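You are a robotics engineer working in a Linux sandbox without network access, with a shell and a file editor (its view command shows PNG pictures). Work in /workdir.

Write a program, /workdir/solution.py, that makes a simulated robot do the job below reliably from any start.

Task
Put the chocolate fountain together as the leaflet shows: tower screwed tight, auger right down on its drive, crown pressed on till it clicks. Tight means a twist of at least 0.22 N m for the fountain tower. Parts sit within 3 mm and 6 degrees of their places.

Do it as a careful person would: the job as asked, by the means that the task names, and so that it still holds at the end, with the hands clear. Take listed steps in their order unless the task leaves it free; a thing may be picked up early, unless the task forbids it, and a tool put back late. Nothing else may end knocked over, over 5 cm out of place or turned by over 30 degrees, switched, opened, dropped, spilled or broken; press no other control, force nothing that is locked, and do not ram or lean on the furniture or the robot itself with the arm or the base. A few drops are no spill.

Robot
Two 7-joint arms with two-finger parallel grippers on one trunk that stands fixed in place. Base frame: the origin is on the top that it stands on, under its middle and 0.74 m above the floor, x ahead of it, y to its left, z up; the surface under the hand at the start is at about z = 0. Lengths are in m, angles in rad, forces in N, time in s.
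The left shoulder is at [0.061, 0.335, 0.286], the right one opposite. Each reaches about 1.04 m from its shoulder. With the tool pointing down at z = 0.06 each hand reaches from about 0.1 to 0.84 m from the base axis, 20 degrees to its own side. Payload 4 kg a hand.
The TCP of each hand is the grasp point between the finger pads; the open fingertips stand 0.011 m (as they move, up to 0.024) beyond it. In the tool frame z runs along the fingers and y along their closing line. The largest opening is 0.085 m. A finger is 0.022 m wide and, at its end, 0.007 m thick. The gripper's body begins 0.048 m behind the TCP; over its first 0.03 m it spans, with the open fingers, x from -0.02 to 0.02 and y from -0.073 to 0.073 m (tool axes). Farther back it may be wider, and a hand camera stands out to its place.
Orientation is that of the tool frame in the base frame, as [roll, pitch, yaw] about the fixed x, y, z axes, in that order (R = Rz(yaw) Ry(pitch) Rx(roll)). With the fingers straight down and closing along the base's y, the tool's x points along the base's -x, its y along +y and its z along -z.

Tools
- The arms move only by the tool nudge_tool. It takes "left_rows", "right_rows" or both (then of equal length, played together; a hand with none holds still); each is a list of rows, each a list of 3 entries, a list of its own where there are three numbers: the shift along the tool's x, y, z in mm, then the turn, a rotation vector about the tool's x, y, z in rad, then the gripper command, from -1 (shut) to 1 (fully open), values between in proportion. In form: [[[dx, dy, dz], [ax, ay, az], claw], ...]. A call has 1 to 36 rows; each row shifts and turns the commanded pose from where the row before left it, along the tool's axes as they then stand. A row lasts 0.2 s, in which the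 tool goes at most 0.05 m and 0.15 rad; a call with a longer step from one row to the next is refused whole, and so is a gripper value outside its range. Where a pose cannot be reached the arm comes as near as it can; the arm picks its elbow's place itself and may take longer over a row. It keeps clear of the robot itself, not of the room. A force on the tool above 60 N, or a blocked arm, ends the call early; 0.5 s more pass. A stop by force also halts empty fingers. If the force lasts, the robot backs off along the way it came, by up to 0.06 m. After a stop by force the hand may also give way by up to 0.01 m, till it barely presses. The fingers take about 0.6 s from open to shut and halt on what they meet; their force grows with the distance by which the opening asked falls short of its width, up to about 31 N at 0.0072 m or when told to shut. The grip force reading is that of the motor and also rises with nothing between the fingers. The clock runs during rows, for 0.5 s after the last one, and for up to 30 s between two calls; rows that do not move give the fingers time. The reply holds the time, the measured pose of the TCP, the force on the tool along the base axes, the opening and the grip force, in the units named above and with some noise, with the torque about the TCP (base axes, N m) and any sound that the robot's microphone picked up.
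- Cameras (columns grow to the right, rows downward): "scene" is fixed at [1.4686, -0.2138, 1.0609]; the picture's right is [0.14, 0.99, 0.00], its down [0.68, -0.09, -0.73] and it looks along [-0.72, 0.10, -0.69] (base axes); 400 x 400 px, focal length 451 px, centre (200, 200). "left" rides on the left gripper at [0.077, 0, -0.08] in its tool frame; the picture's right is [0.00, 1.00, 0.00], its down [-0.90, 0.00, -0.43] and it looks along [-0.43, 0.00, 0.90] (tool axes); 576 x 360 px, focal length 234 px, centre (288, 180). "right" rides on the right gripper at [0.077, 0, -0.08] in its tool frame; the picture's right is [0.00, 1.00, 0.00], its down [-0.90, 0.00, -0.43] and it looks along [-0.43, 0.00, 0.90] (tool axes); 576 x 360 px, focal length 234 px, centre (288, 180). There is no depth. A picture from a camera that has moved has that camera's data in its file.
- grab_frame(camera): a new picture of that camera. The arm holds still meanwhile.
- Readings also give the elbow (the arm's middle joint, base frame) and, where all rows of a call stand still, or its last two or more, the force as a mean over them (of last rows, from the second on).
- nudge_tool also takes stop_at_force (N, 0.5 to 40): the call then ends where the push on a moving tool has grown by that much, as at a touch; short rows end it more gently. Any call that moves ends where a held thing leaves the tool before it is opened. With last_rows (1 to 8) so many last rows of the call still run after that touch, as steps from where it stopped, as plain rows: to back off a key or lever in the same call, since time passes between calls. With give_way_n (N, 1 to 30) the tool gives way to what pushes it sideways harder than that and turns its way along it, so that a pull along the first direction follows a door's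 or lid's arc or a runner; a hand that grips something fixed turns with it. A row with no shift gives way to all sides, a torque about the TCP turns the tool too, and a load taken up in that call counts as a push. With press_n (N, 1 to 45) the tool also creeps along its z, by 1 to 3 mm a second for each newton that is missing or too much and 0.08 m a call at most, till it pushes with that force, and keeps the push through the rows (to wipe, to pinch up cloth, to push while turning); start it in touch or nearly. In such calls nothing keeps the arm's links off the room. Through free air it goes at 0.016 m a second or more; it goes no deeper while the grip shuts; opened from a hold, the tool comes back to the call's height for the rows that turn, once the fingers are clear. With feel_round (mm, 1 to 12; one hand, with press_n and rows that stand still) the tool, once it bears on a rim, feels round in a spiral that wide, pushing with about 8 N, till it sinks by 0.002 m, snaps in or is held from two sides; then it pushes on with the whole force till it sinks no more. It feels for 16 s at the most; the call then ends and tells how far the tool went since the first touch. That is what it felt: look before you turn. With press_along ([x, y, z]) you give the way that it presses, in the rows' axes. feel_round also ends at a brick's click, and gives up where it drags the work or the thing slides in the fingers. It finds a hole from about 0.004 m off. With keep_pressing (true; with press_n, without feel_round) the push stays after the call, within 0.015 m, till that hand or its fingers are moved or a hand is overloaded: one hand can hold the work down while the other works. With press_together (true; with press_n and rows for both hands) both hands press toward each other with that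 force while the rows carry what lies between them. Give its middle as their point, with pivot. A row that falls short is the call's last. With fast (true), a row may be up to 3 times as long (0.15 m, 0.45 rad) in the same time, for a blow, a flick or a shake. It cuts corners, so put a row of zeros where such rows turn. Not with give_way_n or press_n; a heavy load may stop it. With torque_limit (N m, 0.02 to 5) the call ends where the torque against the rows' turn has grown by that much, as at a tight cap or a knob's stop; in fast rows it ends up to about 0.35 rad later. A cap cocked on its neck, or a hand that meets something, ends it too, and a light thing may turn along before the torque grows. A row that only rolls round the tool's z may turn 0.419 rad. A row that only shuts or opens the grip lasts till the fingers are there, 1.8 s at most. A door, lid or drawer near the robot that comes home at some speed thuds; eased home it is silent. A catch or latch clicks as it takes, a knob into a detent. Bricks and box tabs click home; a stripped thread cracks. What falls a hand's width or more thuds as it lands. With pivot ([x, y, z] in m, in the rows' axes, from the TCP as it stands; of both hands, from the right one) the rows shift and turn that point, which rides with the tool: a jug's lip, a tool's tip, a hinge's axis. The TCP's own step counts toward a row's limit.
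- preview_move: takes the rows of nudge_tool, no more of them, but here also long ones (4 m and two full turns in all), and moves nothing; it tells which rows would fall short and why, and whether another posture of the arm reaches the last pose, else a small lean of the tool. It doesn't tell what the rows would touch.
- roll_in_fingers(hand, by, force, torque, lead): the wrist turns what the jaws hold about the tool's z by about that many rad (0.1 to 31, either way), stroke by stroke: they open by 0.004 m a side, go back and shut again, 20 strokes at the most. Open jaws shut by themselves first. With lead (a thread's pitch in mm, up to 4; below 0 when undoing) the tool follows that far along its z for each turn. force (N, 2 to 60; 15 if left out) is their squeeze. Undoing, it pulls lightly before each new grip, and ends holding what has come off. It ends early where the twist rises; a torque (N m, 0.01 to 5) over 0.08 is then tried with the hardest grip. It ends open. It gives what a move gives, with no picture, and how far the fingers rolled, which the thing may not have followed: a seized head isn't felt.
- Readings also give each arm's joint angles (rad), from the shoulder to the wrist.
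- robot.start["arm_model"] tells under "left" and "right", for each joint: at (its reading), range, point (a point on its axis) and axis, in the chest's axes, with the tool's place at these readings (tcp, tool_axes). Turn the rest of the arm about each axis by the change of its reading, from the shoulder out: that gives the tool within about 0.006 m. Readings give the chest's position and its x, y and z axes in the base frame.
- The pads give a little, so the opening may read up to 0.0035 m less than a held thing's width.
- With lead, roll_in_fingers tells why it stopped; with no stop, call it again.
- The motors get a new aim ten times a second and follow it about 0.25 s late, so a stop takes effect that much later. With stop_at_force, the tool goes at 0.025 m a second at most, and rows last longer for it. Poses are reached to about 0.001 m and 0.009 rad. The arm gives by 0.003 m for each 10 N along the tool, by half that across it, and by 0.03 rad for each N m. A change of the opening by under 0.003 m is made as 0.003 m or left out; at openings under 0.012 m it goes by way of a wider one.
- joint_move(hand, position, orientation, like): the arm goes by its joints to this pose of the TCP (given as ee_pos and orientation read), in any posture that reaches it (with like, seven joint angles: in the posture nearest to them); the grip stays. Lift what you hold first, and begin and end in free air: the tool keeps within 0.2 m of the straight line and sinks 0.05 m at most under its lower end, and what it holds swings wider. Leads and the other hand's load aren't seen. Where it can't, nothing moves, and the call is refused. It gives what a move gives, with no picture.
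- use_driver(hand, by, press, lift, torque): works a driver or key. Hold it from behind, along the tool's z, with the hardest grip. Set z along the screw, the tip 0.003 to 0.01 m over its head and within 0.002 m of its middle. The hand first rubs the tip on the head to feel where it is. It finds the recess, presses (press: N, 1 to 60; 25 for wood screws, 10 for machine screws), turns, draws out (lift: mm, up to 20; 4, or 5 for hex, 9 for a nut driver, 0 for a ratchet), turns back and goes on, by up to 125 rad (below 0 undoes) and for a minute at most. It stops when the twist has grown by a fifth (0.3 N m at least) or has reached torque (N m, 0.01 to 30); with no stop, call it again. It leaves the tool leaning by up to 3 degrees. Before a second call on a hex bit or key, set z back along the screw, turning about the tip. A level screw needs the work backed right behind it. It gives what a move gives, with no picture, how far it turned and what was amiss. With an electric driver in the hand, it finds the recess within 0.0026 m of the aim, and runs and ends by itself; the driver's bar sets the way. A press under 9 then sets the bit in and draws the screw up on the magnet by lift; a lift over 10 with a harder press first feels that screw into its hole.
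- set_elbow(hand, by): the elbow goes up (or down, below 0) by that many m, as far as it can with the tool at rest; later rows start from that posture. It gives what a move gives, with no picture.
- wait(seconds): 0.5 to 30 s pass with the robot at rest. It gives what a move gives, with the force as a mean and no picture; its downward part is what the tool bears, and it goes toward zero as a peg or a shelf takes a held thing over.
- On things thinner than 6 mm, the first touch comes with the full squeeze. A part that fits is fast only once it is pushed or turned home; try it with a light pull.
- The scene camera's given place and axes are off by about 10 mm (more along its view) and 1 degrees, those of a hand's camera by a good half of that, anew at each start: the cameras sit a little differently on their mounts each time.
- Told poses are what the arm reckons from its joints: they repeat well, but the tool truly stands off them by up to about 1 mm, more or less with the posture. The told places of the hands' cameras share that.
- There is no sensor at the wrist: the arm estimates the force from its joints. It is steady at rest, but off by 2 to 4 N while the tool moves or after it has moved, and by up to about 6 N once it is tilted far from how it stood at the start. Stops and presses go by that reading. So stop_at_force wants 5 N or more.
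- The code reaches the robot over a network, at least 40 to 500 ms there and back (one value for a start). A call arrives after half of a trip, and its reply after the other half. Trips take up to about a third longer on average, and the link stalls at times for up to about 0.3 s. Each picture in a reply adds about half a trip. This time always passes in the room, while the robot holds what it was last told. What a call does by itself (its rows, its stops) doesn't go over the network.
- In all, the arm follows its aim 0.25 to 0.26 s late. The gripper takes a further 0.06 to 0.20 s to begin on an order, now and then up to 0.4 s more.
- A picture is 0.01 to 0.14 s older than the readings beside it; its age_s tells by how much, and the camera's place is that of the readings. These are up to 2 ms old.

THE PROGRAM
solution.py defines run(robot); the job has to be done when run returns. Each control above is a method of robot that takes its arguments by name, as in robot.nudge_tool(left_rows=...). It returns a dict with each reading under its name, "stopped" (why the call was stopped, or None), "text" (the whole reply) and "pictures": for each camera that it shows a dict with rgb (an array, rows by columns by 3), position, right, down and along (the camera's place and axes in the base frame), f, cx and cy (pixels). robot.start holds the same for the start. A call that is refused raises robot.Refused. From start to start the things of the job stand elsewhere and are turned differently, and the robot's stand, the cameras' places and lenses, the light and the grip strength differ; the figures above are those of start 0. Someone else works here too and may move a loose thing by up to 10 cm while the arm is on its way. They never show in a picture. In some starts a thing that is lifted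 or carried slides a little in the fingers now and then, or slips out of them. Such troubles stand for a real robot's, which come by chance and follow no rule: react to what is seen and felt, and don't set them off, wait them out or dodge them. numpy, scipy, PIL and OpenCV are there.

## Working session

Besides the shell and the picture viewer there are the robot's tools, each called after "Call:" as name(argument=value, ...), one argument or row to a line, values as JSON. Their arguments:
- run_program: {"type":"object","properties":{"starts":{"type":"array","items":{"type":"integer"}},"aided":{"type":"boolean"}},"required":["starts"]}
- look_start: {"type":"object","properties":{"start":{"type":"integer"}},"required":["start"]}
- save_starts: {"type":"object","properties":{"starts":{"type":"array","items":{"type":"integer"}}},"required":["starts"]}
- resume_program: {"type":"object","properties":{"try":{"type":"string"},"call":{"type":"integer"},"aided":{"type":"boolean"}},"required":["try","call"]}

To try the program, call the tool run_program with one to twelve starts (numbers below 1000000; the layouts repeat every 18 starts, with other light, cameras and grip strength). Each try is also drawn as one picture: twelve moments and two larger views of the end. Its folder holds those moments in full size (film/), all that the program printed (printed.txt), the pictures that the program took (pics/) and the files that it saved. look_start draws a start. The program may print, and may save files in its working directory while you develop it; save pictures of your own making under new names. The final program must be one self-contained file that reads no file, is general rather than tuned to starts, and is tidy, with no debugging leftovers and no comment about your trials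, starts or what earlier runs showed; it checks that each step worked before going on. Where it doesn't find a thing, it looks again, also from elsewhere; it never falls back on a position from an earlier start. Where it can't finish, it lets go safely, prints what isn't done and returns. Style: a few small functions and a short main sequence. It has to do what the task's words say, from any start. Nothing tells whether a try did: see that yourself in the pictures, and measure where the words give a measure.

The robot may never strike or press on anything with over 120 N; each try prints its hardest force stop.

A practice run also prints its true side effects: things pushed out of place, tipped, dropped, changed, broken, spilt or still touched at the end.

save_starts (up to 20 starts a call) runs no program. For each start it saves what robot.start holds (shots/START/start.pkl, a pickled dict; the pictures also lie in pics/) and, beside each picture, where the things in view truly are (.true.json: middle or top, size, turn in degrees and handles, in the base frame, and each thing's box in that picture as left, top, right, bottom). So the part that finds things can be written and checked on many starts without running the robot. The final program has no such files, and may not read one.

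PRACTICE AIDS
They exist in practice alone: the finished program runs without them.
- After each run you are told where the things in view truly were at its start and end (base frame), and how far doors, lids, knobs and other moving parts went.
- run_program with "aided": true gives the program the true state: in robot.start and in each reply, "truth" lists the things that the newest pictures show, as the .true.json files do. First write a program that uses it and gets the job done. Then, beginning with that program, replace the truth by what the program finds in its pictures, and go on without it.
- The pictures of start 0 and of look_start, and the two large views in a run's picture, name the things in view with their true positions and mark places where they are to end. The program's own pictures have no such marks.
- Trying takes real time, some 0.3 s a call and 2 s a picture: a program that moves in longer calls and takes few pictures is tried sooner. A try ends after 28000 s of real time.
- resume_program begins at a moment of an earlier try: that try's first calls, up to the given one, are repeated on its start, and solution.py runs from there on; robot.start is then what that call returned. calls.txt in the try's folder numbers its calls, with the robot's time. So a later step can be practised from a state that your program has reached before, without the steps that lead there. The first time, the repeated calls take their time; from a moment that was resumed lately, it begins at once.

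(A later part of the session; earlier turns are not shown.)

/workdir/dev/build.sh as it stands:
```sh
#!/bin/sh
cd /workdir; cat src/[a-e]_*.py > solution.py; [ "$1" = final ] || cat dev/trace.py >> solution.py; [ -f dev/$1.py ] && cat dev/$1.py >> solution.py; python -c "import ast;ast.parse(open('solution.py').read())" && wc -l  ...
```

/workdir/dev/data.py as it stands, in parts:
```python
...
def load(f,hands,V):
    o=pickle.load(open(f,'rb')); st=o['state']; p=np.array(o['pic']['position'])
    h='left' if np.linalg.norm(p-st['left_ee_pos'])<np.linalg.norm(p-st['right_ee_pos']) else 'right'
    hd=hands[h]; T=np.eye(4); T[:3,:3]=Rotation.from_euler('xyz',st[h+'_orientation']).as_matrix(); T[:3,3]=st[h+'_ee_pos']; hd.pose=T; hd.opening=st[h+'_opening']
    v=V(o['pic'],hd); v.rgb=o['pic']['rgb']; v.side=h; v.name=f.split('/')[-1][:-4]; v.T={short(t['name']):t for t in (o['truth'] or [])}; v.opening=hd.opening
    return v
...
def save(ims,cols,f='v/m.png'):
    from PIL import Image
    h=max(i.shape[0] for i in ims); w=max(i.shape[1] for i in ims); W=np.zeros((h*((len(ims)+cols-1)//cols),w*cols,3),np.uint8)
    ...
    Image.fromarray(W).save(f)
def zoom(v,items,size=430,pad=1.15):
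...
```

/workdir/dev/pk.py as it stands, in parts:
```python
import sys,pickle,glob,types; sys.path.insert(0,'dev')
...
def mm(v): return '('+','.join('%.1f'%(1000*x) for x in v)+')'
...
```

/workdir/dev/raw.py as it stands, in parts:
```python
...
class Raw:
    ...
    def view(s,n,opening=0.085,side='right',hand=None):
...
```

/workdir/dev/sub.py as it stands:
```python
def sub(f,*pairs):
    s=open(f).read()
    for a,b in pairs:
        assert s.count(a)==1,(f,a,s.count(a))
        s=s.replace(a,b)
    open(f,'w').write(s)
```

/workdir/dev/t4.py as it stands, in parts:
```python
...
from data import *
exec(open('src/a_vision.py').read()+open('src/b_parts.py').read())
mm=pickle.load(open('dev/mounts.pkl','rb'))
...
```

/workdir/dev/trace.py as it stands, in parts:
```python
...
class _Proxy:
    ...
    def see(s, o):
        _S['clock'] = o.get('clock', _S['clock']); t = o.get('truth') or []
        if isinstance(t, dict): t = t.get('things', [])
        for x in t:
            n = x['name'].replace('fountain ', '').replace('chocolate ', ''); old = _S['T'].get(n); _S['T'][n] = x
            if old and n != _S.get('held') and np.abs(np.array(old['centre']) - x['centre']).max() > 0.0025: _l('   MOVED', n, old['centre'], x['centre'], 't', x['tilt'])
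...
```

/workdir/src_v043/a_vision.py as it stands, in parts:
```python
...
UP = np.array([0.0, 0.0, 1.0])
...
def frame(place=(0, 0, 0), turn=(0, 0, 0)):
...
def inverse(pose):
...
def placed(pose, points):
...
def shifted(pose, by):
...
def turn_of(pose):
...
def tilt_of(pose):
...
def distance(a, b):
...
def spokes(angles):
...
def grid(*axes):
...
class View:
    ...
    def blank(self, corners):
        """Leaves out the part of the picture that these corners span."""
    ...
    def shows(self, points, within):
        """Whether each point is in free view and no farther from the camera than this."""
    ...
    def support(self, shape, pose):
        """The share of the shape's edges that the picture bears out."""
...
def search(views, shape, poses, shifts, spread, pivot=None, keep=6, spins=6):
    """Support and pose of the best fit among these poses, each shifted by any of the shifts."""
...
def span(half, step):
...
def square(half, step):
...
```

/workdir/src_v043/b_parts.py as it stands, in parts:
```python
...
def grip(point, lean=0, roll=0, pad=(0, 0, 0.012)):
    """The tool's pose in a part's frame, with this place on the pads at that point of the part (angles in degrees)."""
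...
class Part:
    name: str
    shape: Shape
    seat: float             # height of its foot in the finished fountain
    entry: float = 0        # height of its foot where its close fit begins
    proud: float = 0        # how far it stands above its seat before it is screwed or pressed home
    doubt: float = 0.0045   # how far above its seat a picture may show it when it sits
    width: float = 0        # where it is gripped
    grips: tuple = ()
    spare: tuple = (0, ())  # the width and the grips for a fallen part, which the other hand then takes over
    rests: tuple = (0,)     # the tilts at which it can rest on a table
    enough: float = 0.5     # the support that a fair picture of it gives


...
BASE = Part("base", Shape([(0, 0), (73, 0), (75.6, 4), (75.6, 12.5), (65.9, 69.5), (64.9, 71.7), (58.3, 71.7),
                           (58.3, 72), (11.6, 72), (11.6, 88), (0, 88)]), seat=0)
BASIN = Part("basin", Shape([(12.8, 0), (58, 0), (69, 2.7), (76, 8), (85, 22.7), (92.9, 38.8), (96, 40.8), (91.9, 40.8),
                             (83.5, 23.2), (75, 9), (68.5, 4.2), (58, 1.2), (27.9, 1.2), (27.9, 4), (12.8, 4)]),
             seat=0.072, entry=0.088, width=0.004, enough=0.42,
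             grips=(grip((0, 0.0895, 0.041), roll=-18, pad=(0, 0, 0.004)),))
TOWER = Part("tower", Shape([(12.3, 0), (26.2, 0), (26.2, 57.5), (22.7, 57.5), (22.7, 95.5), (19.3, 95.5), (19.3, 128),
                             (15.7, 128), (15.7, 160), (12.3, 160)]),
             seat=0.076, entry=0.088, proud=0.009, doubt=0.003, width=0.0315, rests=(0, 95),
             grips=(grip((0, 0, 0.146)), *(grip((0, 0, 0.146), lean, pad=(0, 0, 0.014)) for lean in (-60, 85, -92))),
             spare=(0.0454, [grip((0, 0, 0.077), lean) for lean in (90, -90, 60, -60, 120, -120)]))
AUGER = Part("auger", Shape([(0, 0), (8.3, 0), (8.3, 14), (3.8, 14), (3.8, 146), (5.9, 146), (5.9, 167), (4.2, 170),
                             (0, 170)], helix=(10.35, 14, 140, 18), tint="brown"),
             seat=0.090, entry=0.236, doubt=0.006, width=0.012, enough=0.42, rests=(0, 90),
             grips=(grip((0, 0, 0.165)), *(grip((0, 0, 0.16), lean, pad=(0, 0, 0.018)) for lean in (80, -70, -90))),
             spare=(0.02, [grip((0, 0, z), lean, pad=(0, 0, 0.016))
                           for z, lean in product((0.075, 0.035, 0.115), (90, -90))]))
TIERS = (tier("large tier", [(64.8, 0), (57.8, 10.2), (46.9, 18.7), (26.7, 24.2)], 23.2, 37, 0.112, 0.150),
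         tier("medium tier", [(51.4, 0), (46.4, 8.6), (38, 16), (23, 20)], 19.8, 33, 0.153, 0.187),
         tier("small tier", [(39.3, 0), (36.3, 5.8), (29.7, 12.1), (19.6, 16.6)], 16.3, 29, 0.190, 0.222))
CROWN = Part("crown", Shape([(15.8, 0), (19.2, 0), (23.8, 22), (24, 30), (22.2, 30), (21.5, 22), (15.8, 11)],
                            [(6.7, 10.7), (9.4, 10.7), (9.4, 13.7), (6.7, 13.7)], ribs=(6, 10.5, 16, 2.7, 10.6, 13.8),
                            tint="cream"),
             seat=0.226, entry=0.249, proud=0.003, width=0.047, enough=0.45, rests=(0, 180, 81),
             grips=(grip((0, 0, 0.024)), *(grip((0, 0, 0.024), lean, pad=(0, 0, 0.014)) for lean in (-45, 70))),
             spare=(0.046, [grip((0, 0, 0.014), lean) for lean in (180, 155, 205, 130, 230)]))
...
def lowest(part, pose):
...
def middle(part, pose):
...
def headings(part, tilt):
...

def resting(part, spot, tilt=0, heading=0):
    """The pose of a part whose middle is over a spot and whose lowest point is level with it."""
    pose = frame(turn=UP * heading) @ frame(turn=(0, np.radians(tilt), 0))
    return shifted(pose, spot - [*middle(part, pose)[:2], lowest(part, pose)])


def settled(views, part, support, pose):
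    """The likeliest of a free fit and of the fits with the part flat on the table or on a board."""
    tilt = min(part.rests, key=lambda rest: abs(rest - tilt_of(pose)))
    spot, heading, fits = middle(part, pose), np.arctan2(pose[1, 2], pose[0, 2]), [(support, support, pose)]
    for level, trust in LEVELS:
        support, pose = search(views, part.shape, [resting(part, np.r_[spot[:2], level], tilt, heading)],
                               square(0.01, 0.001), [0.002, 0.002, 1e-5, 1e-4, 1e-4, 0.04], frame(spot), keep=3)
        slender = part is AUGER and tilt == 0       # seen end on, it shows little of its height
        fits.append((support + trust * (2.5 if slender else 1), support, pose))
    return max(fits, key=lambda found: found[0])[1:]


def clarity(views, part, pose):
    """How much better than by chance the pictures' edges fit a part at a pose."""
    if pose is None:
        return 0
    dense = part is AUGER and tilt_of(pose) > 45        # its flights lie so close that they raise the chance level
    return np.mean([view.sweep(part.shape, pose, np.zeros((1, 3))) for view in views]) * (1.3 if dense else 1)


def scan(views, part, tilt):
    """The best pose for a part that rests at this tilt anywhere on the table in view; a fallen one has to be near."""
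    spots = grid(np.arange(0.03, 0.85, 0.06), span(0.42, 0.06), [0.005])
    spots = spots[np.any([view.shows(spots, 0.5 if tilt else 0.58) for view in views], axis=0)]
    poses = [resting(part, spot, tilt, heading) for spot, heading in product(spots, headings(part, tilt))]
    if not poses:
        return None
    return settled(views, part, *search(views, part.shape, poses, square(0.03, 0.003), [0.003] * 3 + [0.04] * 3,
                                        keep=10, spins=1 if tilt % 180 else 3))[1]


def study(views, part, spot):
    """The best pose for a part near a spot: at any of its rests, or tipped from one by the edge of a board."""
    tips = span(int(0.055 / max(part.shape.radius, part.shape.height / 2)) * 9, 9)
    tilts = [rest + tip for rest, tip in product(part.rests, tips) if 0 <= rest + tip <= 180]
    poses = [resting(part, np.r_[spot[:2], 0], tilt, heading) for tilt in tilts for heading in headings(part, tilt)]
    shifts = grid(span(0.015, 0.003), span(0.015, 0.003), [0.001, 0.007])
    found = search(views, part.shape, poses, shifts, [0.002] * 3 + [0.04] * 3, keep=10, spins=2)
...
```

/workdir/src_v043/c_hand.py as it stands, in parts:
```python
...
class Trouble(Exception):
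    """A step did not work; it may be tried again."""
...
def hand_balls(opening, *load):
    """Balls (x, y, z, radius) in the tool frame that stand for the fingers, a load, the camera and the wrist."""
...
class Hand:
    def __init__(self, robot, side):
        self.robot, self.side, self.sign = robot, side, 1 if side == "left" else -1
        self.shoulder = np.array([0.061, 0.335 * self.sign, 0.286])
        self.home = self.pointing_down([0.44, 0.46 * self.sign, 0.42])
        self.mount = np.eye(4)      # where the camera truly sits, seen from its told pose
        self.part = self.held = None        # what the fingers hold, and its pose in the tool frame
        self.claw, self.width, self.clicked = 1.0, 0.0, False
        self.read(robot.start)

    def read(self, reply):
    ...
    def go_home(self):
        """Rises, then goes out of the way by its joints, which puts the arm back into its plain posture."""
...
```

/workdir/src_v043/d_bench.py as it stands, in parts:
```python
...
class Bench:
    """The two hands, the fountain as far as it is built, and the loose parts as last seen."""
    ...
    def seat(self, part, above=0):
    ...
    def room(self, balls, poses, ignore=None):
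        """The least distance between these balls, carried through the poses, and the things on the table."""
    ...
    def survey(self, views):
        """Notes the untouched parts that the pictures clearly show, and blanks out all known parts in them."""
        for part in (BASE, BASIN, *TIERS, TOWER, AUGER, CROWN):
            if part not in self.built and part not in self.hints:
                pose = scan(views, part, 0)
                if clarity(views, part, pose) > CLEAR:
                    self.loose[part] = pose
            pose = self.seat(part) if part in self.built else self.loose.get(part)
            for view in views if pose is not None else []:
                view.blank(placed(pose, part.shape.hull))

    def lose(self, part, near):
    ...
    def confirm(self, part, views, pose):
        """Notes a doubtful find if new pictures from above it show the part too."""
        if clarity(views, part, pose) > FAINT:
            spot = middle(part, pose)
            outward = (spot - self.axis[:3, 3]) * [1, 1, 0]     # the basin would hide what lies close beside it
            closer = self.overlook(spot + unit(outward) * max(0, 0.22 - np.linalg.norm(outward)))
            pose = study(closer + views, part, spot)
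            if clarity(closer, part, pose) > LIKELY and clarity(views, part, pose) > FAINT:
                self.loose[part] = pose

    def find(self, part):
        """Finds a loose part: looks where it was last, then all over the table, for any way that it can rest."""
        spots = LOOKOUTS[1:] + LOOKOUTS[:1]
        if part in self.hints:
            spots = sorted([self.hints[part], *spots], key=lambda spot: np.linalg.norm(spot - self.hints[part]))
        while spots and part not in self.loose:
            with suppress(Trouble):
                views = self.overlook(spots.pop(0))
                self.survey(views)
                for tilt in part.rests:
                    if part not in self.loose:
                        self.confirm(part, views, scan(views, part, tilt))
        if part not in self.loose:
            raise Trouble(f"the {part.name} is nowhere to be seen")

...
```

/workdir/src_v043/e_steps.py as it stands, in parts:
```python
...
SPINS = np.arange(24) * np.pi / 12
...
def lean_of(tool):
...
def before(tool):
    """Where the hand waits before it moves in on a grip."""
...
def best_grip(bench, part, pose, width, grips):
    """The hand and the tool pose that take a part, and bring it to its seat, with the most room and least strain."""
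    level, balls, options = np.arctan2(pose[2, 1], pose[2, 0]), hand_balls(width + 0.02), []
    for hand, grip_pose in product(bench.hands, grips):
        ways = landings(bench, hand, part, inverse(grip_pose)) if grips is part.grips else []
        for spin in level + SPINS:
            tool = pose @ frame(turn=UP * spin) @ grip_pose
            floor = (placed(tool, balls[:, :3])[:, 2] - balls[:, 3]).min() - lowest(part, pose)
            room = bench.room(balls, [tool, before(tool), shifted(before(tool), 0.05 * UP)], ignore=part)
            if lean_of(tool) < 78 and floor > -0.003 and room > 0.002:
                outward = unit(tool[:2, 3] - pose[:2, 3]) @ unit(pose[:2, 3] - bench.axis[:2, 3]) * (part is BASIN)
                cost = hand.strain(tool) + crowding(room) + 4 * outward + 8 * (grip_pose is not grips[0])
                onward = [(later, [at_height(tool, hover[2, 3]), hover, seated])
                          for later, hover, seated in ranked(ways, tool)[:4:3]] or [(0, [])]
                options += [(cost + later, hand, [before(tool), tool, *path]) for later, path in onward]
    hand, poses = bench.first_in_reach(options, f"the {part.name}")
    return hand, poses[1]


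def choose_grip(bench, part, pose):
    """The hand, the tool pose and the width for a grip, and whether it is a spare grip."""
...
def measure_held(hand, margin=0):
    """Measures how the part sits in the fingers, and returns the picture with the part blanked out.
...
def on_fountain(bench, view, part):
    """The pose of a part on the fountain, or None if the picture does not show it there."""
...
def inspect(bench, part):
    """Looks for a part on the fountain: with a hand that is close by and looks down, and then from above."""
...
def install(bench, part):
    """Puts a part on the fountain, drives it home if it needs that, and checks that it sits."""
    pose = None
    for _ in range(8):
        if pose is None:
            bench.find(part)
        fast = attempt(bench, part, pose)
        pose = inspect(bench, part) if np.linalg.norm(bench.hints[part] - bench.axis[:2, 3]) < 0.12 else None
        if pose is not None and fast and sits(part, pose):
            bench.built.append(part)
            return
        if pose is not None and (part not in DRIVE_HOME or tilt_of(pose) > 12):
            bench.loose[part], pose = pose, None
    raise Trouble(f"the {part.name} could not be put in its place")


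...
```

```bash
cd /workdir; cat > /tmp/a.py <<'E'
exec(open('/workdir/dev/raw.py').read())
import time
r=Raw('043_start3053'); r.mount=pickle.load(open('/tmp/m3053.pk','rb'))
vs=[r.view(n,0.085,'left') for n in (242,240,235,233)]
pose=study(vs,AUGER,np.array([0.178,0.263,0])); print(mm(pose[:3,3]),mm(placed(pose,UP*0.17)),tilt_of(pose),clarity(vs,AUGER,pose))
pickle.dump(pose,open('/tmp/p3053.pk','wb'))
st=pickle.load(open('shots/3053/start.pkl','rb'))
b=Bench(types.SimpleNamespace(start=st)); b.axis=frame([0.46,-0.022,0]); b.built=[BASE,BASIN,TOWER]
b.loose={TIERS[0]:frame([0.387,0.197,0.008]),TIERS[1]:frame([0.218,0.333,0.005]),TIERS[2]:frame([0.261,0.055,0.008]),CROWN:frame([0.207,0.188,0.008]),AUGER:pose}
def fir(options,what):
    print(len(options),[(round(c,1),h.side,round(lean_of(p[1])),np.round(placed(inverse(pose),p[1][:3,3])[2],3)) for c,h,p in sorted(options,key=lambda o:o[0])[:10]]); raise Trouble('x')
b.first_in_reach=fir
with suppress(Trouble): choose_grip(b,AUGER,pose)
level=np.arctan2(pose[2,1],pose[2,0])
for width,grips in ((AUGER.width,AUGER.grips),AUGER.spare):
  balls=hand_balls(width+0.02)
  for g in grips:
    out=[]
    for spin in level+SPINS:
        tool=pose@frame(turn=UP*spin)@g
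        floor=(placed(tool,balls[:,:3])[:,2]-balls[:,3]).min()-lowest(AUGER,pose)
        if lean_of(tool)<50: out.append('%d:f%.0f,r%.0f/%.0f'%(lean_of(tool),floor*1000,1000*b.room(balls,[tool],ignore=AUGER),1000*b.room(balls,[before(tool),shifted(before(tool),0.05*UP)],ignore=AUGER)))
    print(np.round(g[:3,3],3),' '.join(out))
print('---3052')
r=Raw('043_start3052'); r.mount=pickle.load(open('/tmp/m3052.pk','rb'))
b=Bench(types.SimpleNamespace(start=st)); b.axis=frame([0.4555,-0.038,0]); b.built=[BASE,BASIN,TOWER,AUGER]
L=TIERS[0]
v=r.view(312); p=on_fountain(b,v,L); print('onf',None if p is None else (mm(p[:3,3]),tilt_of(p),v.support(L.shape,p),clarity([v],L,p)))
ims=[zoom(v,[(L.shape,p)])] if p is not None else []
vs=[r.view(312),r.view(310)]
for v in vs:
    for part in b.built: v.blank(placed(b.seat(part),part.shape.hull))
for tilt in L.rests:
    t=time.time(); p=scan(vs,L,tilt); print(tilt,mm(middle(L,p)),tilt_of(p),clarity(vs,L,p),time.time()-t)
    if tilt==0: ims.append(zoom(vs[0],[(L.shape,p)]))
p=study(vs,L,np.array([0.259,0.081,0])); print('study',mm(middle(L,p)),tilt_of(p),clarity(vs,L,p)); ims.append(zoom(vs[0],[(L.shape,p)]))
v=r.view(300,0.0528,'left'); h=v.hand; h.part=L; h.width=L.width; h.held=inverse(L.grips[0]); 
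print('tool',mm(h.pose[:3,3]),lean_of(h.pose)); measure_held(h); print('held delta',mm((L.grips[0]@h.held)[:3,3]),np.degrees(turn_of(L.grips[0]@h.held)), v.support(L.shape,h.pose@h.held))
ims.append(zoom(v,[(L.shape,h.pose@h.held)]))
for n in (259,261,290,294):
    v=r.view(n,0.073,'left'); print(n,mm(v.tool[:3,3]),lean_of(v.tool))
save(ims,4,'/tmp/m.png')
E
time OMP_NUM_THREADS=1 python /tmp/a.py
```

```text
(94.8,246.0,18.3) (261.5,279.2,18.3) 90.00003974045623 0.33391286341535187
0 []
2 [(np.float64(7.0), 'right', 0, np.float64(0.075)), (np.float64(8.5), 'left', 0, np.float64(0.075))]
[0.    0.    0.177] 
[-0.018  0.     0.163] 45:f-18,r0/10 31:f-13,r0/15 17:f-6,r1/23 10:f1,r0/32 17:f-6,r0/40 31:f-13,r5/46 45:f-18,r-11/33
[0.017 0.    0.166] 20:f-0,r0/33 24:f-8,r0/41 35:f-14,r6/48 48:f-19,r9/41 48:f-19,r0/11 35:f-14,r0/16 24:f-8,r0/25
[0.018 0.    0.16 ] 0:f3,r0/30 15:f-4,r1/38 30:f-11,r3/40 45:f-16,r8/25 45:f-16,r0/10 30:f-11,r0/13 15:f-4,r0/21
[-0.016  0.     0.075] 45:f-20,r-7/-6 30:f-14,r-7/-7 15:f-6,r-7/-7 0:f2,r8/23 15:f-6,r2/27 30:f-14,r1/22 45:f-20,r0/13
[0.016 0.    0.075] 0:f2,r-19/-19 15:f-6,r2/15 30:f-14,r1/22 45:f-20,r0/13 45:f-20,r-56/-61 30:f-14,r-61/-60 15:f-6,r-45/-50
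[-0.016  0.     0.035] 45:f-20,r-47/-46 30:f-14,r-47/-47 15:f-6,r-47/-47 0:f2,r-14/-14 15:f-6,r6/10 30:f-14,r20/29 45:f-20,r6/25
[0.016 0.    0.035] 0:f2,r-15/-15 15:f-6,r6/10 30:f-14,r20/29 45:f-20,r20/25 45:f-20,r-47/-49 30:f-14,r-48/-48 15:f-6,r-47/-47
[-0.016  0.     0.115] 45:f-20,r0/7 30:f-14,r0/10 15:f-6,r0/18 0:f2,r0/28 15:f-6,r1/26 30:f-14,r2/21 45:f-20,r1/13
[0.016 0.    0.115] 0:f2,r0/1 15:f-6,r1/26 30:f-14,r2/21 45:f-20,r1/13 45:f-20,r-20/-21 30:f-14,r-21/-21 15:f-6,r-15/-17
---3052
onf ('(454.5,-32.5,121.9)', np.float64(16.753181157975167), np.float64(0.39529231753776833), np.float64(0.2214485890156514))
0 (250.6,79.9,26.5) 5.1996146870478136e-05 0.26102387775195496 0.9657859802246094
180 (277.6,77.8,19.6) 175.71171631320155 0.23243988097250998 0.5604264736175537
136 (718.0,-184.6,39.7) 133.38170915850975 0.23779456164864168 7.370968818664551
study (258.6,82.7,26.5) 6.848840004104846e-05 0.2877168572915567
tool (396.9,93.5,227.3) 68.15183115810069
held delta (1.4,-0.3,-7.0) [ 0.19947574 -1.12756357 -0.0075963 ] 0.7778692745841692
259 (402.2,226.7,88.8) 71.89273629194591
261 (404.1,221.6,90.0) 72.40186285444634
290 (394.3,170.1,92.8) 68.0575486479486
294 (399.6,165.8,90.5) 68.08309705609436
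real	0m17.709s
user	0m17.319s
sys	0m0.241s
```

View /tmp/m.png

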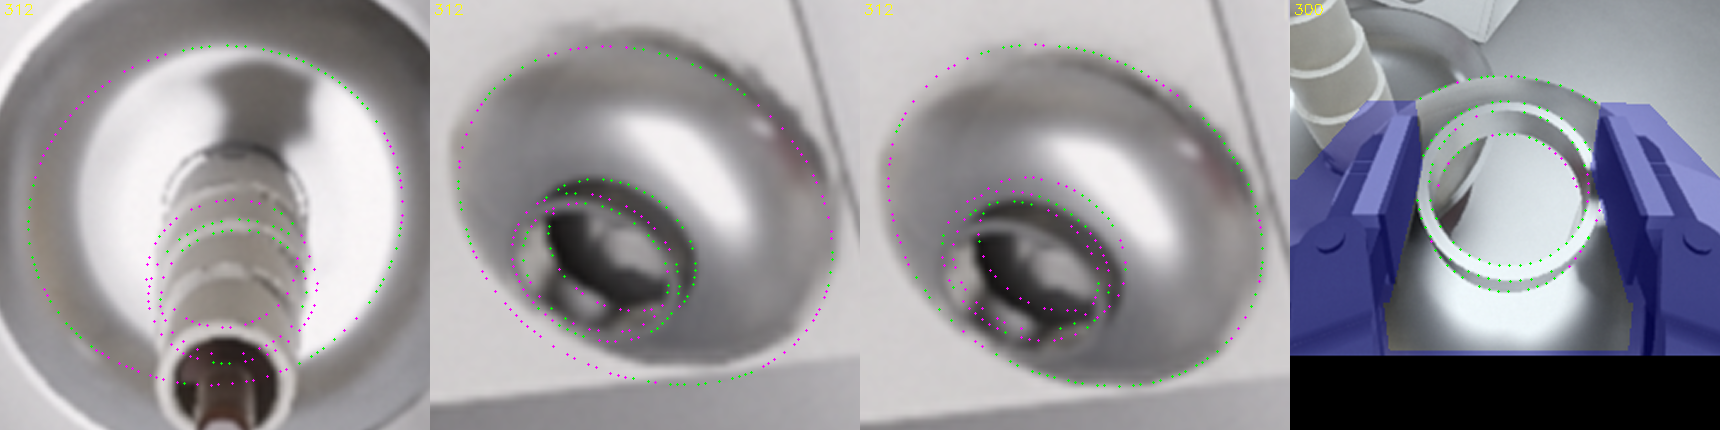

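```bash
cd /workdir; cat > /tmp/e.py <<'E'
exec(open('dev/sub.py').read())
sub('src/b_parts.py',
('''    rests: tuple = (0,)     # the tilts at which it can rest on a table
''','''    rests: tuple = (0,)     # the tilts at which it can rest on a table
    leans: tuple = ()       # and those at which it can lean on the basin's rim
'''),
('''doubt=0.003, width=0.0315, rests=(0, 95),''','''doubt=0.003, width=0.0315, rests=(0, 95), leans=(25, 35),'''),
('''enough=0.42, rests=(0, 90),
''','''enough=0.42, rests=(0, 90), leans=(10, 20, 30, 40),
'''),
('''             spare=(0.02, [grip((0, 0, z), lean, pad=(0, 0, 0.016))
                           for z, lean in product((0.075, 0.035, 0.115), (90, -90))]))''',
'''             spare=(0.02, [grip((0, 0, z), side * lean, pad=(0, 0, 0.016 if lean == 90 else 0.019)) for z, lean, side
                           in product((0.075, 0.035, 0.055, 0.095, 0.115), (90, 115, 65, 135, 45), (1, -1))]))'''),
('''def resting(part, spot, tilt=0, heading=0):
    """The pose of a part whose middle is over a spot and whose lowest point is level with it."""
    pose = frame(turn=UP * heading) @ frame(turn=(0, np.radians(tilt), 0))
    return shifted(pose, spot - [*middle(part, pose)[:2], lowest(part, pose)])
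''','''def set_at(part, spot, pose):
    """A pose, shifted so that the part's middle is over a spot and its lowest point is level with it."""
    return shifted(pose, spot - [*middle(part, pose)[:2], lowest(part, pose)])


def resting(part, spot, tilt=0, heading=0):
    return set_at(part, spot, frame(turn=UP * heading) @ frame(turn=(0, np.radians(tilt), 0)))
'''),
('''    spot, heading, fits = middle(part, pose), np.arctan2(pose[1, 2], pose[0, 2]), [(support, support, pose)]
''','''    spot, heading, fits = middle(part, pose), np.arctan2(pose[1, 2], pose[0, 2]), [(support, support, pose)]
    slender = part is AUGER and tilt_of(pose) < 7       # seen end on, it shows little of its height
'''),
('''        slender = part is AUGER and tilt == 0       # seen end on, it shows little of its height
''',''),
('''def scan(views, part, tilt):
    """The best pose for a part that rests at this tilt anywhere on the table in view; a fallen one has to be near."""
    spots = grid(np.arange(0.03, 0.85, 0.06), span(0.42, 0.06), [0.005])
    spots = spots[np.any([view.shows(spots, 0.5 if tilt else 0.58) for view in views], axis=0)]
    poses = [resting(part, spot, tilt, heading) for spot, heading in product(spots, headings(part, tilt))]
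    if not poses:
        return None
    return settled(views, part, *search(views, part.shape, poses, square(0.03, 0.003), [0.003] * 3 + [0.04] * 3,
                                        keep=10, spins=1 if tilt % 180 else 3))[1]


def study(views, part, spot):
    """The best pose for a part near a spot: at any of its rests, or tipped from one by the edge of a board."""
    tips = span(int(0.055 / max(part.shape.radius, part.shape.height / 2)) * 9, 9)
    tilts = [rest + tip for rest, tip in product(part.rests, tips) if 0 <= rest + tip <= 180]
    poses = [resting(part, np.r_[spot[:2], 0], tilt, heading) for tilt in tilts for heading in headings(part, tilt)]
''','''def on_table(views, part, tilt):
    """The poses of a part that rests at this tilt anywhere on the table in view; a fallen one has to be near."""
    spots = grid(np.arange(0.03, 0.85, 0.06), span(0.42, 0.06), [0.005])
    spots = spots[np.any([view.shows(spots, 0.5 if tilt else 0.58) for view in views], axis=0)]
    return [resting(part, spot, tilt, heading) for spot, heading in product(spots, headings(part, tilt))]


def on_rim(part, axis):
    """The poses of a part that stands on the table and leans on the basin's rim."""
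    away = BASIN.shape.radius + part.shape.radius + 0.02
    return [resting(part, placed(axis, 0.004 * UP - away * spokes(heading)), tilt, heading)
            for tilt in part.leans for heading in headings(part, tilt)]


def scan(views, part, poses):
    """The best pose for a part within a few centimetres of these poses."""
    if not poses:
        return None
    return settled(views, part, *search(views, part.shape, poses, square(0.03, 0.003), [0.003] * 3 + [0.04] * 3,
                                        keep=10, spins=1 if len(poses) > 400 else 3))[1]


def study(views, part, pose):
    """The best pose for a part near a pose: at any of its rests, or tipped by what it lies on."""
    spot, tips = middle(part, pose) * [1, 1, 0], span(int(0.055 / max(part.shape.radius, part.shape.height / 2)) * 9, 9)
    tilts = [rest + tip for rest, tip in product(part.rests, tips) if 0 <= rest + tip <= 180]
    poses = [resting(part, spot, tilt, heading) for tilt in tilts for heading in headings(part, tilt)]
    poses += [set_at(part, spot, frame(turn=turn) @ pose) for turn in square(0.33, 0.11)]
'''))
sub('src/d_bench.py',
('''pose = scan(views, part, 0)''','''pose = scan(views, part, on_table(views, part, 0))'''),
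('''pose = study(closer + views, part, spot)''','''pose = study(closer + views, part, pose)'''),
('''                for tilt in part.rests:
                    if part not in self.loose:
                        self.confirm(part, views, scan(views, part, tilt))
''','''                for poses in [*(on_table(views, part, tilt) for tilt in part.rests), on_rim(part, self.axis)]:
                    if part not in self.loose:
                        self.confirm(part, views, scan(views, part, poses))
'''))
sub('src/c_hand.py',('''self.part = self.held = None        # what''','''self.part, self.held = None, np.eye(4)      # what'''))
sub('src/e_steps.py',
('''            room = bench.room(balls, [tool, before(tool), shifted(before(tool), 0.05 * UP)], ignore=part)
            if lean_of(tool) < 78 and floor > -0.003 and room > 0.002:
''','''            if lean_of(tool) > 78 or floor < -0.003:
                continue
            room = bench.room(balls, [tool, before(tool), shifted(before(tool), 0.05 * UP)], ignore=part)
            if room > 0.002:
'''),
('''        if pose is None:
            busy = max(bench.hands, key=lambda hand: distance(hand.pose, hand.home))
            bench.lose(part, middle(part, bench.loose[part]) if part in bench.loose else busy.pose[:3, 3])
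''','''        if pose is None and part not in bench.loose:
            busy = max(bench.hands, key=lambda hand: distance(hand.pose, hand.home))
            bench.lose(part, middle(part, busy.pose @ busy.held))
'''),
('''        pose = inspect(bench, part) if np.linalg.norm(bench.hints[part] - bench.axis[:2, 3]) < 0.12 else None
''','''        if part in bench.loose:
            bench.lose(part, middle(part, bench.loose[part]))
            continue
        pose = inspect(bench, part) if np.linalg.norm(bench.hints[part] - bench.axis[:2, 3]) < 0.06 else None
'''))
E
python /tmp/e.py; cat > /tmp/a.py <<'E'
exec(open('/workdir/dev/raw.py').read())
import time
ims=[]
def rep(tag,vs,part,p,t): print(tag,mm(middle(part,p)),'t%.0f'%tilt_of(p),'low%.0f'%(1000*lowest(part,p)),'cl',['%.2f'%clarity([v],part,p) for v in vs],'sup',['%.2f'%v.support(part.shape,p) for v in vs],'%.1fs'%(time.time()-t))
def blank(vs,b):
    for v in vs:
        for part in b.built: v.blank(placed(b.seat(part),part.shape.hull))
        for part,p in b.loose.items(): v.blank(placed(p,part.shape.hull))
    return vs
st=pickle.load(open('shots/3053/start.pkl','rb'))
r=Raw('043_start3052'); r.mount=pickle.load(open('/tmp/m3052.pk','rb'))
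b=Bench(types.SimpleNamespace(start=st)); b.axis=frame([0.4555,-0.038,0]); b.built=[BASE,BASIN,TOWER,AUGER]
b.loose={TIERS[1]:frame([0.23,0.34,0.005]),TIERS[2]:frame([0.285,0.092,0.008]),CROWN:frame([0.206,0.196,0.008])}
L=TIERS[0]; vs=blank([r.view(312),r.view(310)],b)
t=time.time(); p=scan(vs,L,on_table(vs,L,0)); rep('scan',vs,L,p,t)
cl=[r.view(329),r.view(327)]
t=time.time(); p=study(cl+vs,L,p); rep('study',cl+vs,L,p,t); ims.append(zoom(cl[0],[(L.shape,p)])); ims.append(zoom(vs[0],[(L.shape,p)]))
r=Raw('043_start3057'); r.mount=pickle.load(open('/tmp/m3057.pk','rb'))
b.axis=frame([0.487,-0.067,0]); b.built=[BASE,BASIN,TOWER]
b.loose={TIERS[0]:frame([0.398,0.136,0.006]),TIERS[1]:frame([0.275,0.284,0.004]),TIERS[2]:frame([0.245,-0.016,0.008]),CROWN:frame([0.206,0.125,0.008])}
for side,pair in (('right',(241,239)),('right',(247,245)),('right',(254,252)),('left',(263,261)),('right',(272,270)),('left',(281,279))):
    vs=blank([r.view(n,0.085,side) for n in pair],b)
    t=time.time(); p=scan(vs,AUGER,on_rim(AUGER,b.axis)); rep(str(pair),vs,AUGER,p,t)
    if pair[0]==247:
        cl=[r.view(254),r.view(252)]; t=time.time(); p=study(cl+vs,AUGER,p); rep('study',cl+vs,AUGER,p,t); ims+=[zoom(vs[1],[(AUGER.shape,p)]),zoom(cl[0],[(AUGER.shape,p)])]
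save(ims,4,'/tmp/m.png')
E
time OMP_NUM_THREADS=1 python /tmp/a.py
```

```text
scan (252.7,80.4,26.5) t0 low8 cl ['0.26', '0.26'] sup ['0.37', '0.39'] 1.2s
study (258.8,83.0,26.5) t0 low8 cl ['0.29', '0.30', '0.29', '0.26'] sup ['0.43', '0.48', '0.43', '0.43'] 1.5s
(241, 239) (391.1,-6.7,83.7) t18 low-0 cl ['0.28', '0.26'] sup ['0.41', '0.45'] 7.5s
(247, 245) (391.9,-6.7,86.5) t18 low3 cl ['0.27', '0.24'] sup ['0.51', '0.45'] 7.2s
study (391.6,-7.5,84.3) t18 low0 cl ['0.28', '0.29', '0.28', '0.24'] sup ['0.49', '0.44', '0.48', '0.42'] 3.8s
(254, 252) (392.7,-7.5,86.8) t19 low3 cl ['0.33', '0.24'] sup ['0.49', '0.46'] 6.7s
(263, 261) (390.4,-7.0,82.9) t18 low-1 cl ['0.30', '0.27'] sup ['0.53', '0.54'] 7.0s
(272, 270) (389.9,-7.5,85.4) t18 low1 cl ['0.01', '0.29'] sup ['0.04', '0.54'] 7.2s
(281, 279) (388.9,-7.4,86.7) t18 low3 cl ['0.19', '0.37'] sup ['0.33', '0.58'] 7.2s
real	0m54.388s
user	0m53.332s
sys	0m0.328s
```

View /tmp/m.png

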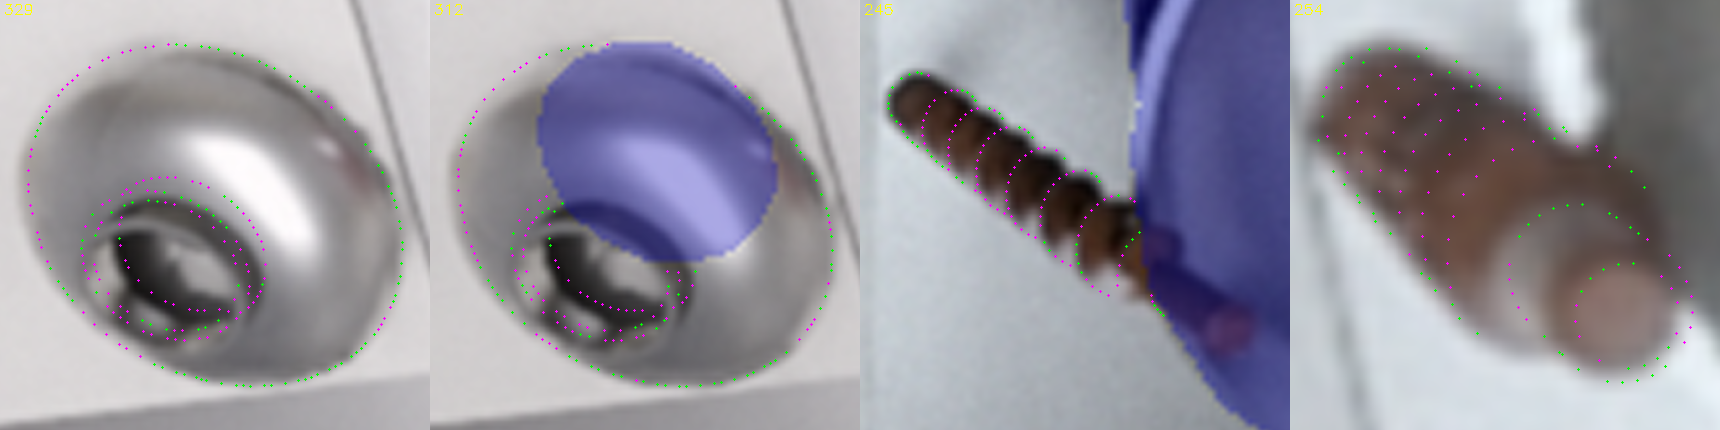

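```bash
cd /workdir; cat > /tmp/a.py <<'E'
exec(open('/workdir/dev/raw.py').read())
import time
ims=[]
r=Raw('043_start3052'); r.mount=pickle.load(open('/tmp/m3052.pk','rb'))
L=TIERS[0]; vs=[r.view(329),r.view(327),r.view(312),r.view(310)]
spot=np.array([0.259,0.081,0])
for z in (0.001,0.008,0.014):
    poses=[set_at(L,spot+UP*z,frame(turn=t)) for t in square(0.44,0.055)]
    s,p=search(vs,L.shape,poses,square(0.015,0.003),[0.002]*3+[0.04]*3,keep=10)
    print(z,'%.2f'%s,mm(middle(L,p)),tilt_of(p),lowest(L,p),clarity(vs,L,p))
ims+=[zoom(v,[(L.shape,p)]) for v in vs[:2]]
for step in (0.11,):
    poses=[set_at(L,np.array([.2527,.0804,0]),frame(turn=t)) for t in square(0.33,step)]
    s,p=search(vs,L.shape,poses,grid(span(0.015, 0.003), span(0.015, 0.003), [0.001, 0.007]),[0.002]*3+[0.04]*3,keep=10)
    print('%.2f'%s,mm(middle(L,p)),tilt_of(p),lowest(L,p),clarity(vs,L,p))
save(ims,4,'/tmp/m.png')
E
time OMP_NUM_THREADS=1 python /tmp/a.py
```

```text
0.001 0.56 (255.7,80.0,30.8) 8.141830636668683 0.003383980882154615 0.32488465759133894
0.008 0.56 (256.1,80.0,31.3) 8.146868736259323 0.003935302598902209 0.34724058908584765
0.014 0.54 (258.9,80.0,35.2) 8.516658687290967 0.0073034420012336645 0.3291689893966094
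0.56 (257.4,79.8,33.2) 8.529966319135507 0.0053865478570894396 0.35057484725958127
real	0m9.114s
user	0m8.968s
sys	0m0.103s
```

View /tmp/m.png

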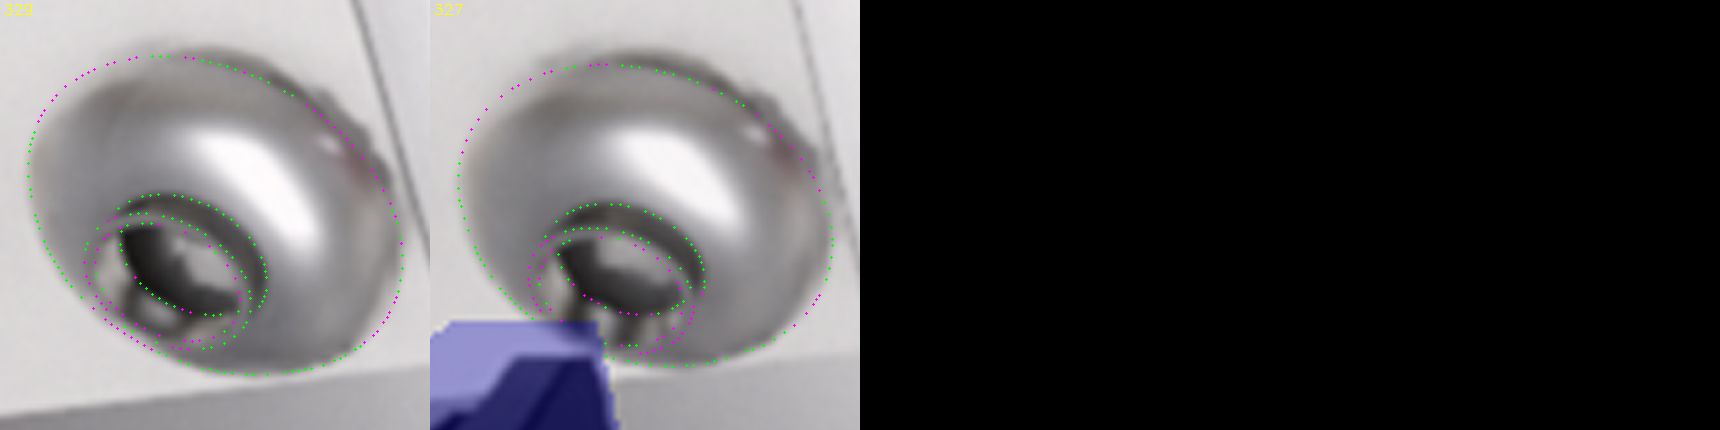

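```bash
cd /workdir; cat dev/trace.py | head -60; cat > dev/mc.py <<'E'

def _run(robot):
    import time
    bench = Bench(robot)
    T = {t['name'].replace('fountain ', '').replace('chocolate ', ''): t for t in robot.start['truth']}
    key = [k for k in T['base'] if k in ('centre', 'middle')][0]
    for hand in bench.hands: hand.go_home()
    bench.axis, bench.built = frame([*T['base'][key][:2], 0]), [BASE, BASIN, TOWER]
    for p in (*TIERS, CROWN):
        if p.name in T: bench.loose[p] = frame(np.array(T[p.name][key]) - UP * p.shape.height / 2)
    home = np.array([*T['auger'][key][:2], 0])
    rng = np.random.default_rng(int(1e6 * abs(home[0])))
    line = np.c_[np.zeros((12, 2)), np.linspace(0, 0.17, 12), np.full(12, 0.008)]
    n, out = 0, []
    while n < 14:
        spot = home + (bench.axis[:3, 3] - home) * rng.uniform(0, 0.5) + np.r_[rng.normal(0, 0.07, 2), 0.006]
        pose = resting(AUGER, spot, 90, rng.uniform(0, 6.28))
        if bench.room(line, [pose], ignore=AUGER) < 0 or placed(pose, line[:, :3])[:, 0].min() < -0.02: continue
        n += 1; bench.loose[AUGER] = pose; t = time.time()
        tag = '(%.2f,%.2f)->(%.2f,%.2f)' % (*pose[:2, 3], *placed(pose, UP * 0.17)[:2])
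        try:
            hand, tool, width, spare = choose_grip(bench, AUGER, pose)
            g = inverse(pose) @ tool
            out.append('%s %s %s z%.3f l%d' % (tag, hand.side[0], 'spare' if spare else 'plain', placed(g, UP * 0.016)[2], round(180 - tilt_of(g))))
        except Trouble:
            out.append(tag + ' NONE')
        out[-1] += ' %.0fs' % (time.time() - t)
    open('mc.txt', 'w').write('\n'.join(out) + '\n')
    print(sum('NONE' in o for o in out), 'none of', n)
E
sh dev/build.sh mc; python - <<'E'
import json; print(json.load(open('/workdir/shots/3052/pics/000_scene.true.json')).__repr__()[:600])
E
```

```text
# ======== dev tracer (not part of the final program)
import pickle as _pk, time as _tm, traceback as _tb
from PIL import Image as _Im
_LOG = open('log.txt', 'w', buffering=1); _S = {'T': {}, 'n': 0, 'clock': 0, 'pic': '-'}
def _l(*a): print('%4.0f' % _S['clock'], *a, file=_LOG)
def _mm(v): return '(' + ','.join('%.1f' % (1000 * x) for x in v) + ')'
def _ps(p): return 'None' if p is None else _mm(p[:3, 3]) + ' t%.1f' % tilt_of(p)
def _err(part, pose):
    t = _S['T'].get(part.name)
    if t is None or pose is None: return ''
    return ' ERR' + _mm(placed(pose, UP * t['size'][2] / 2) - t['centre']) + ' tt%d' % t['tilt']
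class _Proxy:
    def __init__(s, r): s.r = r; s.start = r.start; s.Refused = r.Refused; s.see(r.start)
    def see(s, o):
        _S['clock'] = o.get('clock', _S['clock']); t = o.get('truth') or []
        if isinstance(t, dict): t = t.get('things', [])
        for x in t:
            n = x['name'].replace('fountain ', '').replace('chocolate ', ''); old = _S['T'].get(n); _S['T'][n] = x
            if old and n != _S.get('held') and np.abs(np.array(old['centre']) - x['centre']).max() > 0.0025: _l('   MOVED', n, old['centre'], x['centre'], 't', x['tilt'])
    def __getattr__(s, name):
        def call(**k):
            try: o = getattr(s.r, name)(**k)
            except s.Refused as e: _l('REFUSED', name, str(e)[:200]); raise
            _S['n'] += 1; s.see(o)
            if name == 'nudge_tool':
                h = 'left' if 'left_rows' in k else 'right'; opt = {a: b for a, b in k.items() if 'rows' not in a and a != 'press_along'}
                rel = ''
                if _S.get('held') in _S['T']:
                    t = _S['T'][_S['held']]; rel = ' rel' + str(np.round(1000 * Rotation.from_euler('xyz', o[h + '_orientation']).inv().apply(np.array(t['centre']) - o[h + '_ee_pos'])).astype(int).tolist()) + ' t%d z%.0f' % (t['tilt'], 1000 * t['foot_top_z'][0])
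                _l('  #%d' % _S['n'], h[0], len(k[h + '_rows']), _mm(o[h + '_ee_pos']), 'op%.1f' % (1000 * o[h + '_opening']), ('g%.0f' % o[h + '_finger_force']) if opt else '', 'q1=%.1f q7=%.1f' % (o[h + '_joint angles'][0], o[h + '_joint angles'][6]), 'el%.2f' % o[h + '_elbow'][2], ('F%s Tz%.2f' % (o[h + '_contact_force'], o[h + '_torque'][2])) if opt else '', opt or '', rel, ('STOP ' + o['stopped'][:120]) if o['stopped'] else '', o.get('heard', ''))
            if name == 'preview_move' and 'every row is in reach' not in o['text']: _l('  #%d preview' % _S['n'], list(k)[0][0], o['text'][:150].replace('\n', ' '))
            if name == 'joint_move': _l('  #%d' % _S['n'], 'joint_move', k['hand'], o[k['hand'] + '_joint angles'], o['stopped'] or '')
            if name == 'grab_frame': _S['frame'] = o
            return o
        return call
def _wrap(owner, name, show):
    f = getattr(owner, name) if owner else globals()[name]
    def g(*a, **k):
        t = _tm.process_time()
        try: r = f(*a, **k)
        except Trouble as e: _l('TROUBLE in', name, e); raise
        m = show(r, *a)
        if m: _l(name, m, '[%.1fs]' % (_tm.process_time() - t))
        return r
    setattr(owner, name, g) if owner else globals().__setitem__(name, g)
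def _look(v, hand):
    _S['pic'] = n = 'p%03d' % _S['n']; o = _S['frame']; _Im.fromarray(o['pictures'][hand.side]['rgb']).save(n + '.png')
    _pk.dump({'pic': dict(o['pictures'][hand.side]), 'T': dict(_S['T']), 'side': hand.side, 'pose': hand.pose, 'opening': hand.opening, 'mount': hand.mount, 'held': hand.held, 'part': hand.part and hand.part.name}, open(n + '.pkl', 'wb')); return n
_wrap(Hand, 'look', _look)
def _fing(r, hand, o):
    if o > 0: _S['held'] = None
_wrap(Hand, 'fingers', _fing); _wrap(Hand, 'close_on', lambda r, h, p, w: _S.__setitem__('held', p.name))
_search = search
def search(*a, **k):
    r = _search(*a, **k); _S['sup'] = _S.get('sup', '')[-10:] + ' %.2f' % r[0]; return r
_wrap(None, 'scan', lambda r, v, p, t: clarity(v, p, r) > 0.17 and '%s %.2f %s%s' % (p.name, clarity(v, p, r), _ps(r), _err(p, r)))
_wrap(Bench, 'track_fountain', lambda r, b, v: 'moved %.1f %s%s%s' % (1000 * r, _mm(b.axis[:2, 3]), _err(BASE, b.axis), _S['sup']))
_wrap(None, 'study', lambda r, v, p, s: '%s %s%s %s' % (p.name, _ps(r), _err(p, r), ['%.2f' % clarity([x], p, r) for x in v]))
1380 solution.py
{'time_s': 0.0, 'things': [{'name': 'chocolate fountain base', 'centre': [0.456, -0.039, 0.051], 'size': [0.15, 0.15, 0.101], 'yaw': 126.0, 'tilt': 0, 'foot_top_z': [0.0, 0.101], 'box': [165, 203, 208, 247]}, {'name': 'fountain basin', 'centre': [0.643, -0.24, 0.029], 'size': [0.188, 0.183, 0.041], 'yaw': -138.0, 'tilt': 0, 'foot_top_z': [0.008, 0.049], 'box': [88, 245, 150, 303]}, {'name': 'fountain auger', 'centre': [0.117, 0.187, 0.093], 'size': [0.021, 0.021, 0.17], 'yaw': 135.0, 'tilt': 0, 'foot_top_z': [0.008, 0.178], 'box': [243, 126, 252, 157]}, {'name': 'large fountain tier', 'centre'
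```

```bash
cd /workdir; python - <<'E'
exec(open('dev/sub.py').read())
sub('dev/mc.py',("""    T = {t['name'].replace('fountain ', '').replace('chocolate ', ''): t for t in robot.start['truth']}
""","    T = dict(_S['T'])\n"))
E
sed -n '60,200p' dev/trace.py | cut -c1-200; sh dev/build.sh mc
```

```text
_wrap(None, 'study', lambda r, v, p, s: '%s %s%s %s' % (p.name, _ps(r), _err(p, r), ['%.2f' % clarity([x], p, r) for x in v]))
_wrap(None, 'spot_base', lambda r, *a: '%.2f %s' % (r[0], _ps(r[1])))
_wrap(None, 'fit_mount', lambda r, h, views, s: '%s %s %s%s %s' % (h.side, _mm(h.mount[:3, 3]), _mm(turn_of(h.mount)), _err(BASE, r), ['%.2f' % v.support(BASE.shape, r) for v in views]))
_wrap(None, 'choose_grip', lambda r, b, p, pose: '%s %s %s lean %.0f x-head %.0f' % (p.name, r[2:], r[0].side, lean_of(r[1]), np.degrees(np.arctan2(r[1][1, 0], r[1][0, 0]))))
_wrap(None, 'close_look', lambda r, h, p, pose: _ps(r) + _err(p, r) + _S['sup'])
_wrap(None, 'measure_held', lambda r, h, *a: _mm(h.held[:3, 3]) + ' ax' + _mm(h.held[:3, 2] / 10) + _err(h.part, h.pose @ h.held) + _S['sup'])
_wrap(None, 'lower', lambda r, b, h, p: '%s %s' % (r, _ps(h.pose @ h.held)))
_wrap(None, 'thread_in', lambda r, b, h, p: '%s %s' % (r, _ps(h.pose @ h.held)))
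_wrap(None, 'on_fountain', lambda r, b, h, p: p.name + ' ' + _ps(r) + _err(p, r) + _S['sup'])
_wrap(None, 'twist', lambda r, h, a: '%s %s tower %s base %s foot %s' % (r, a, _S['T'].get('tower', {}).get('yaw'), _S['T'].get('base', {}).get('yaw'), _S['T'].get('tower', {}).get('foot_top_z')))
_wrap(None, 'install', lambda r, b, p: p.name + ' DONE ' + str(_S['T'].get(p.name, {}).get('foot_top_z')))
for _n in ('take', 'put', 'put_back', 'hand_over'): _wrap(None, _n, lambda *a: None)
_run = run
def run(robot):
    try: _run(_Proxy(robot))
    except Exception: _l(_tb.format_exc()); print(_tb.format_exc()[-400:])
1380 solution.py
```

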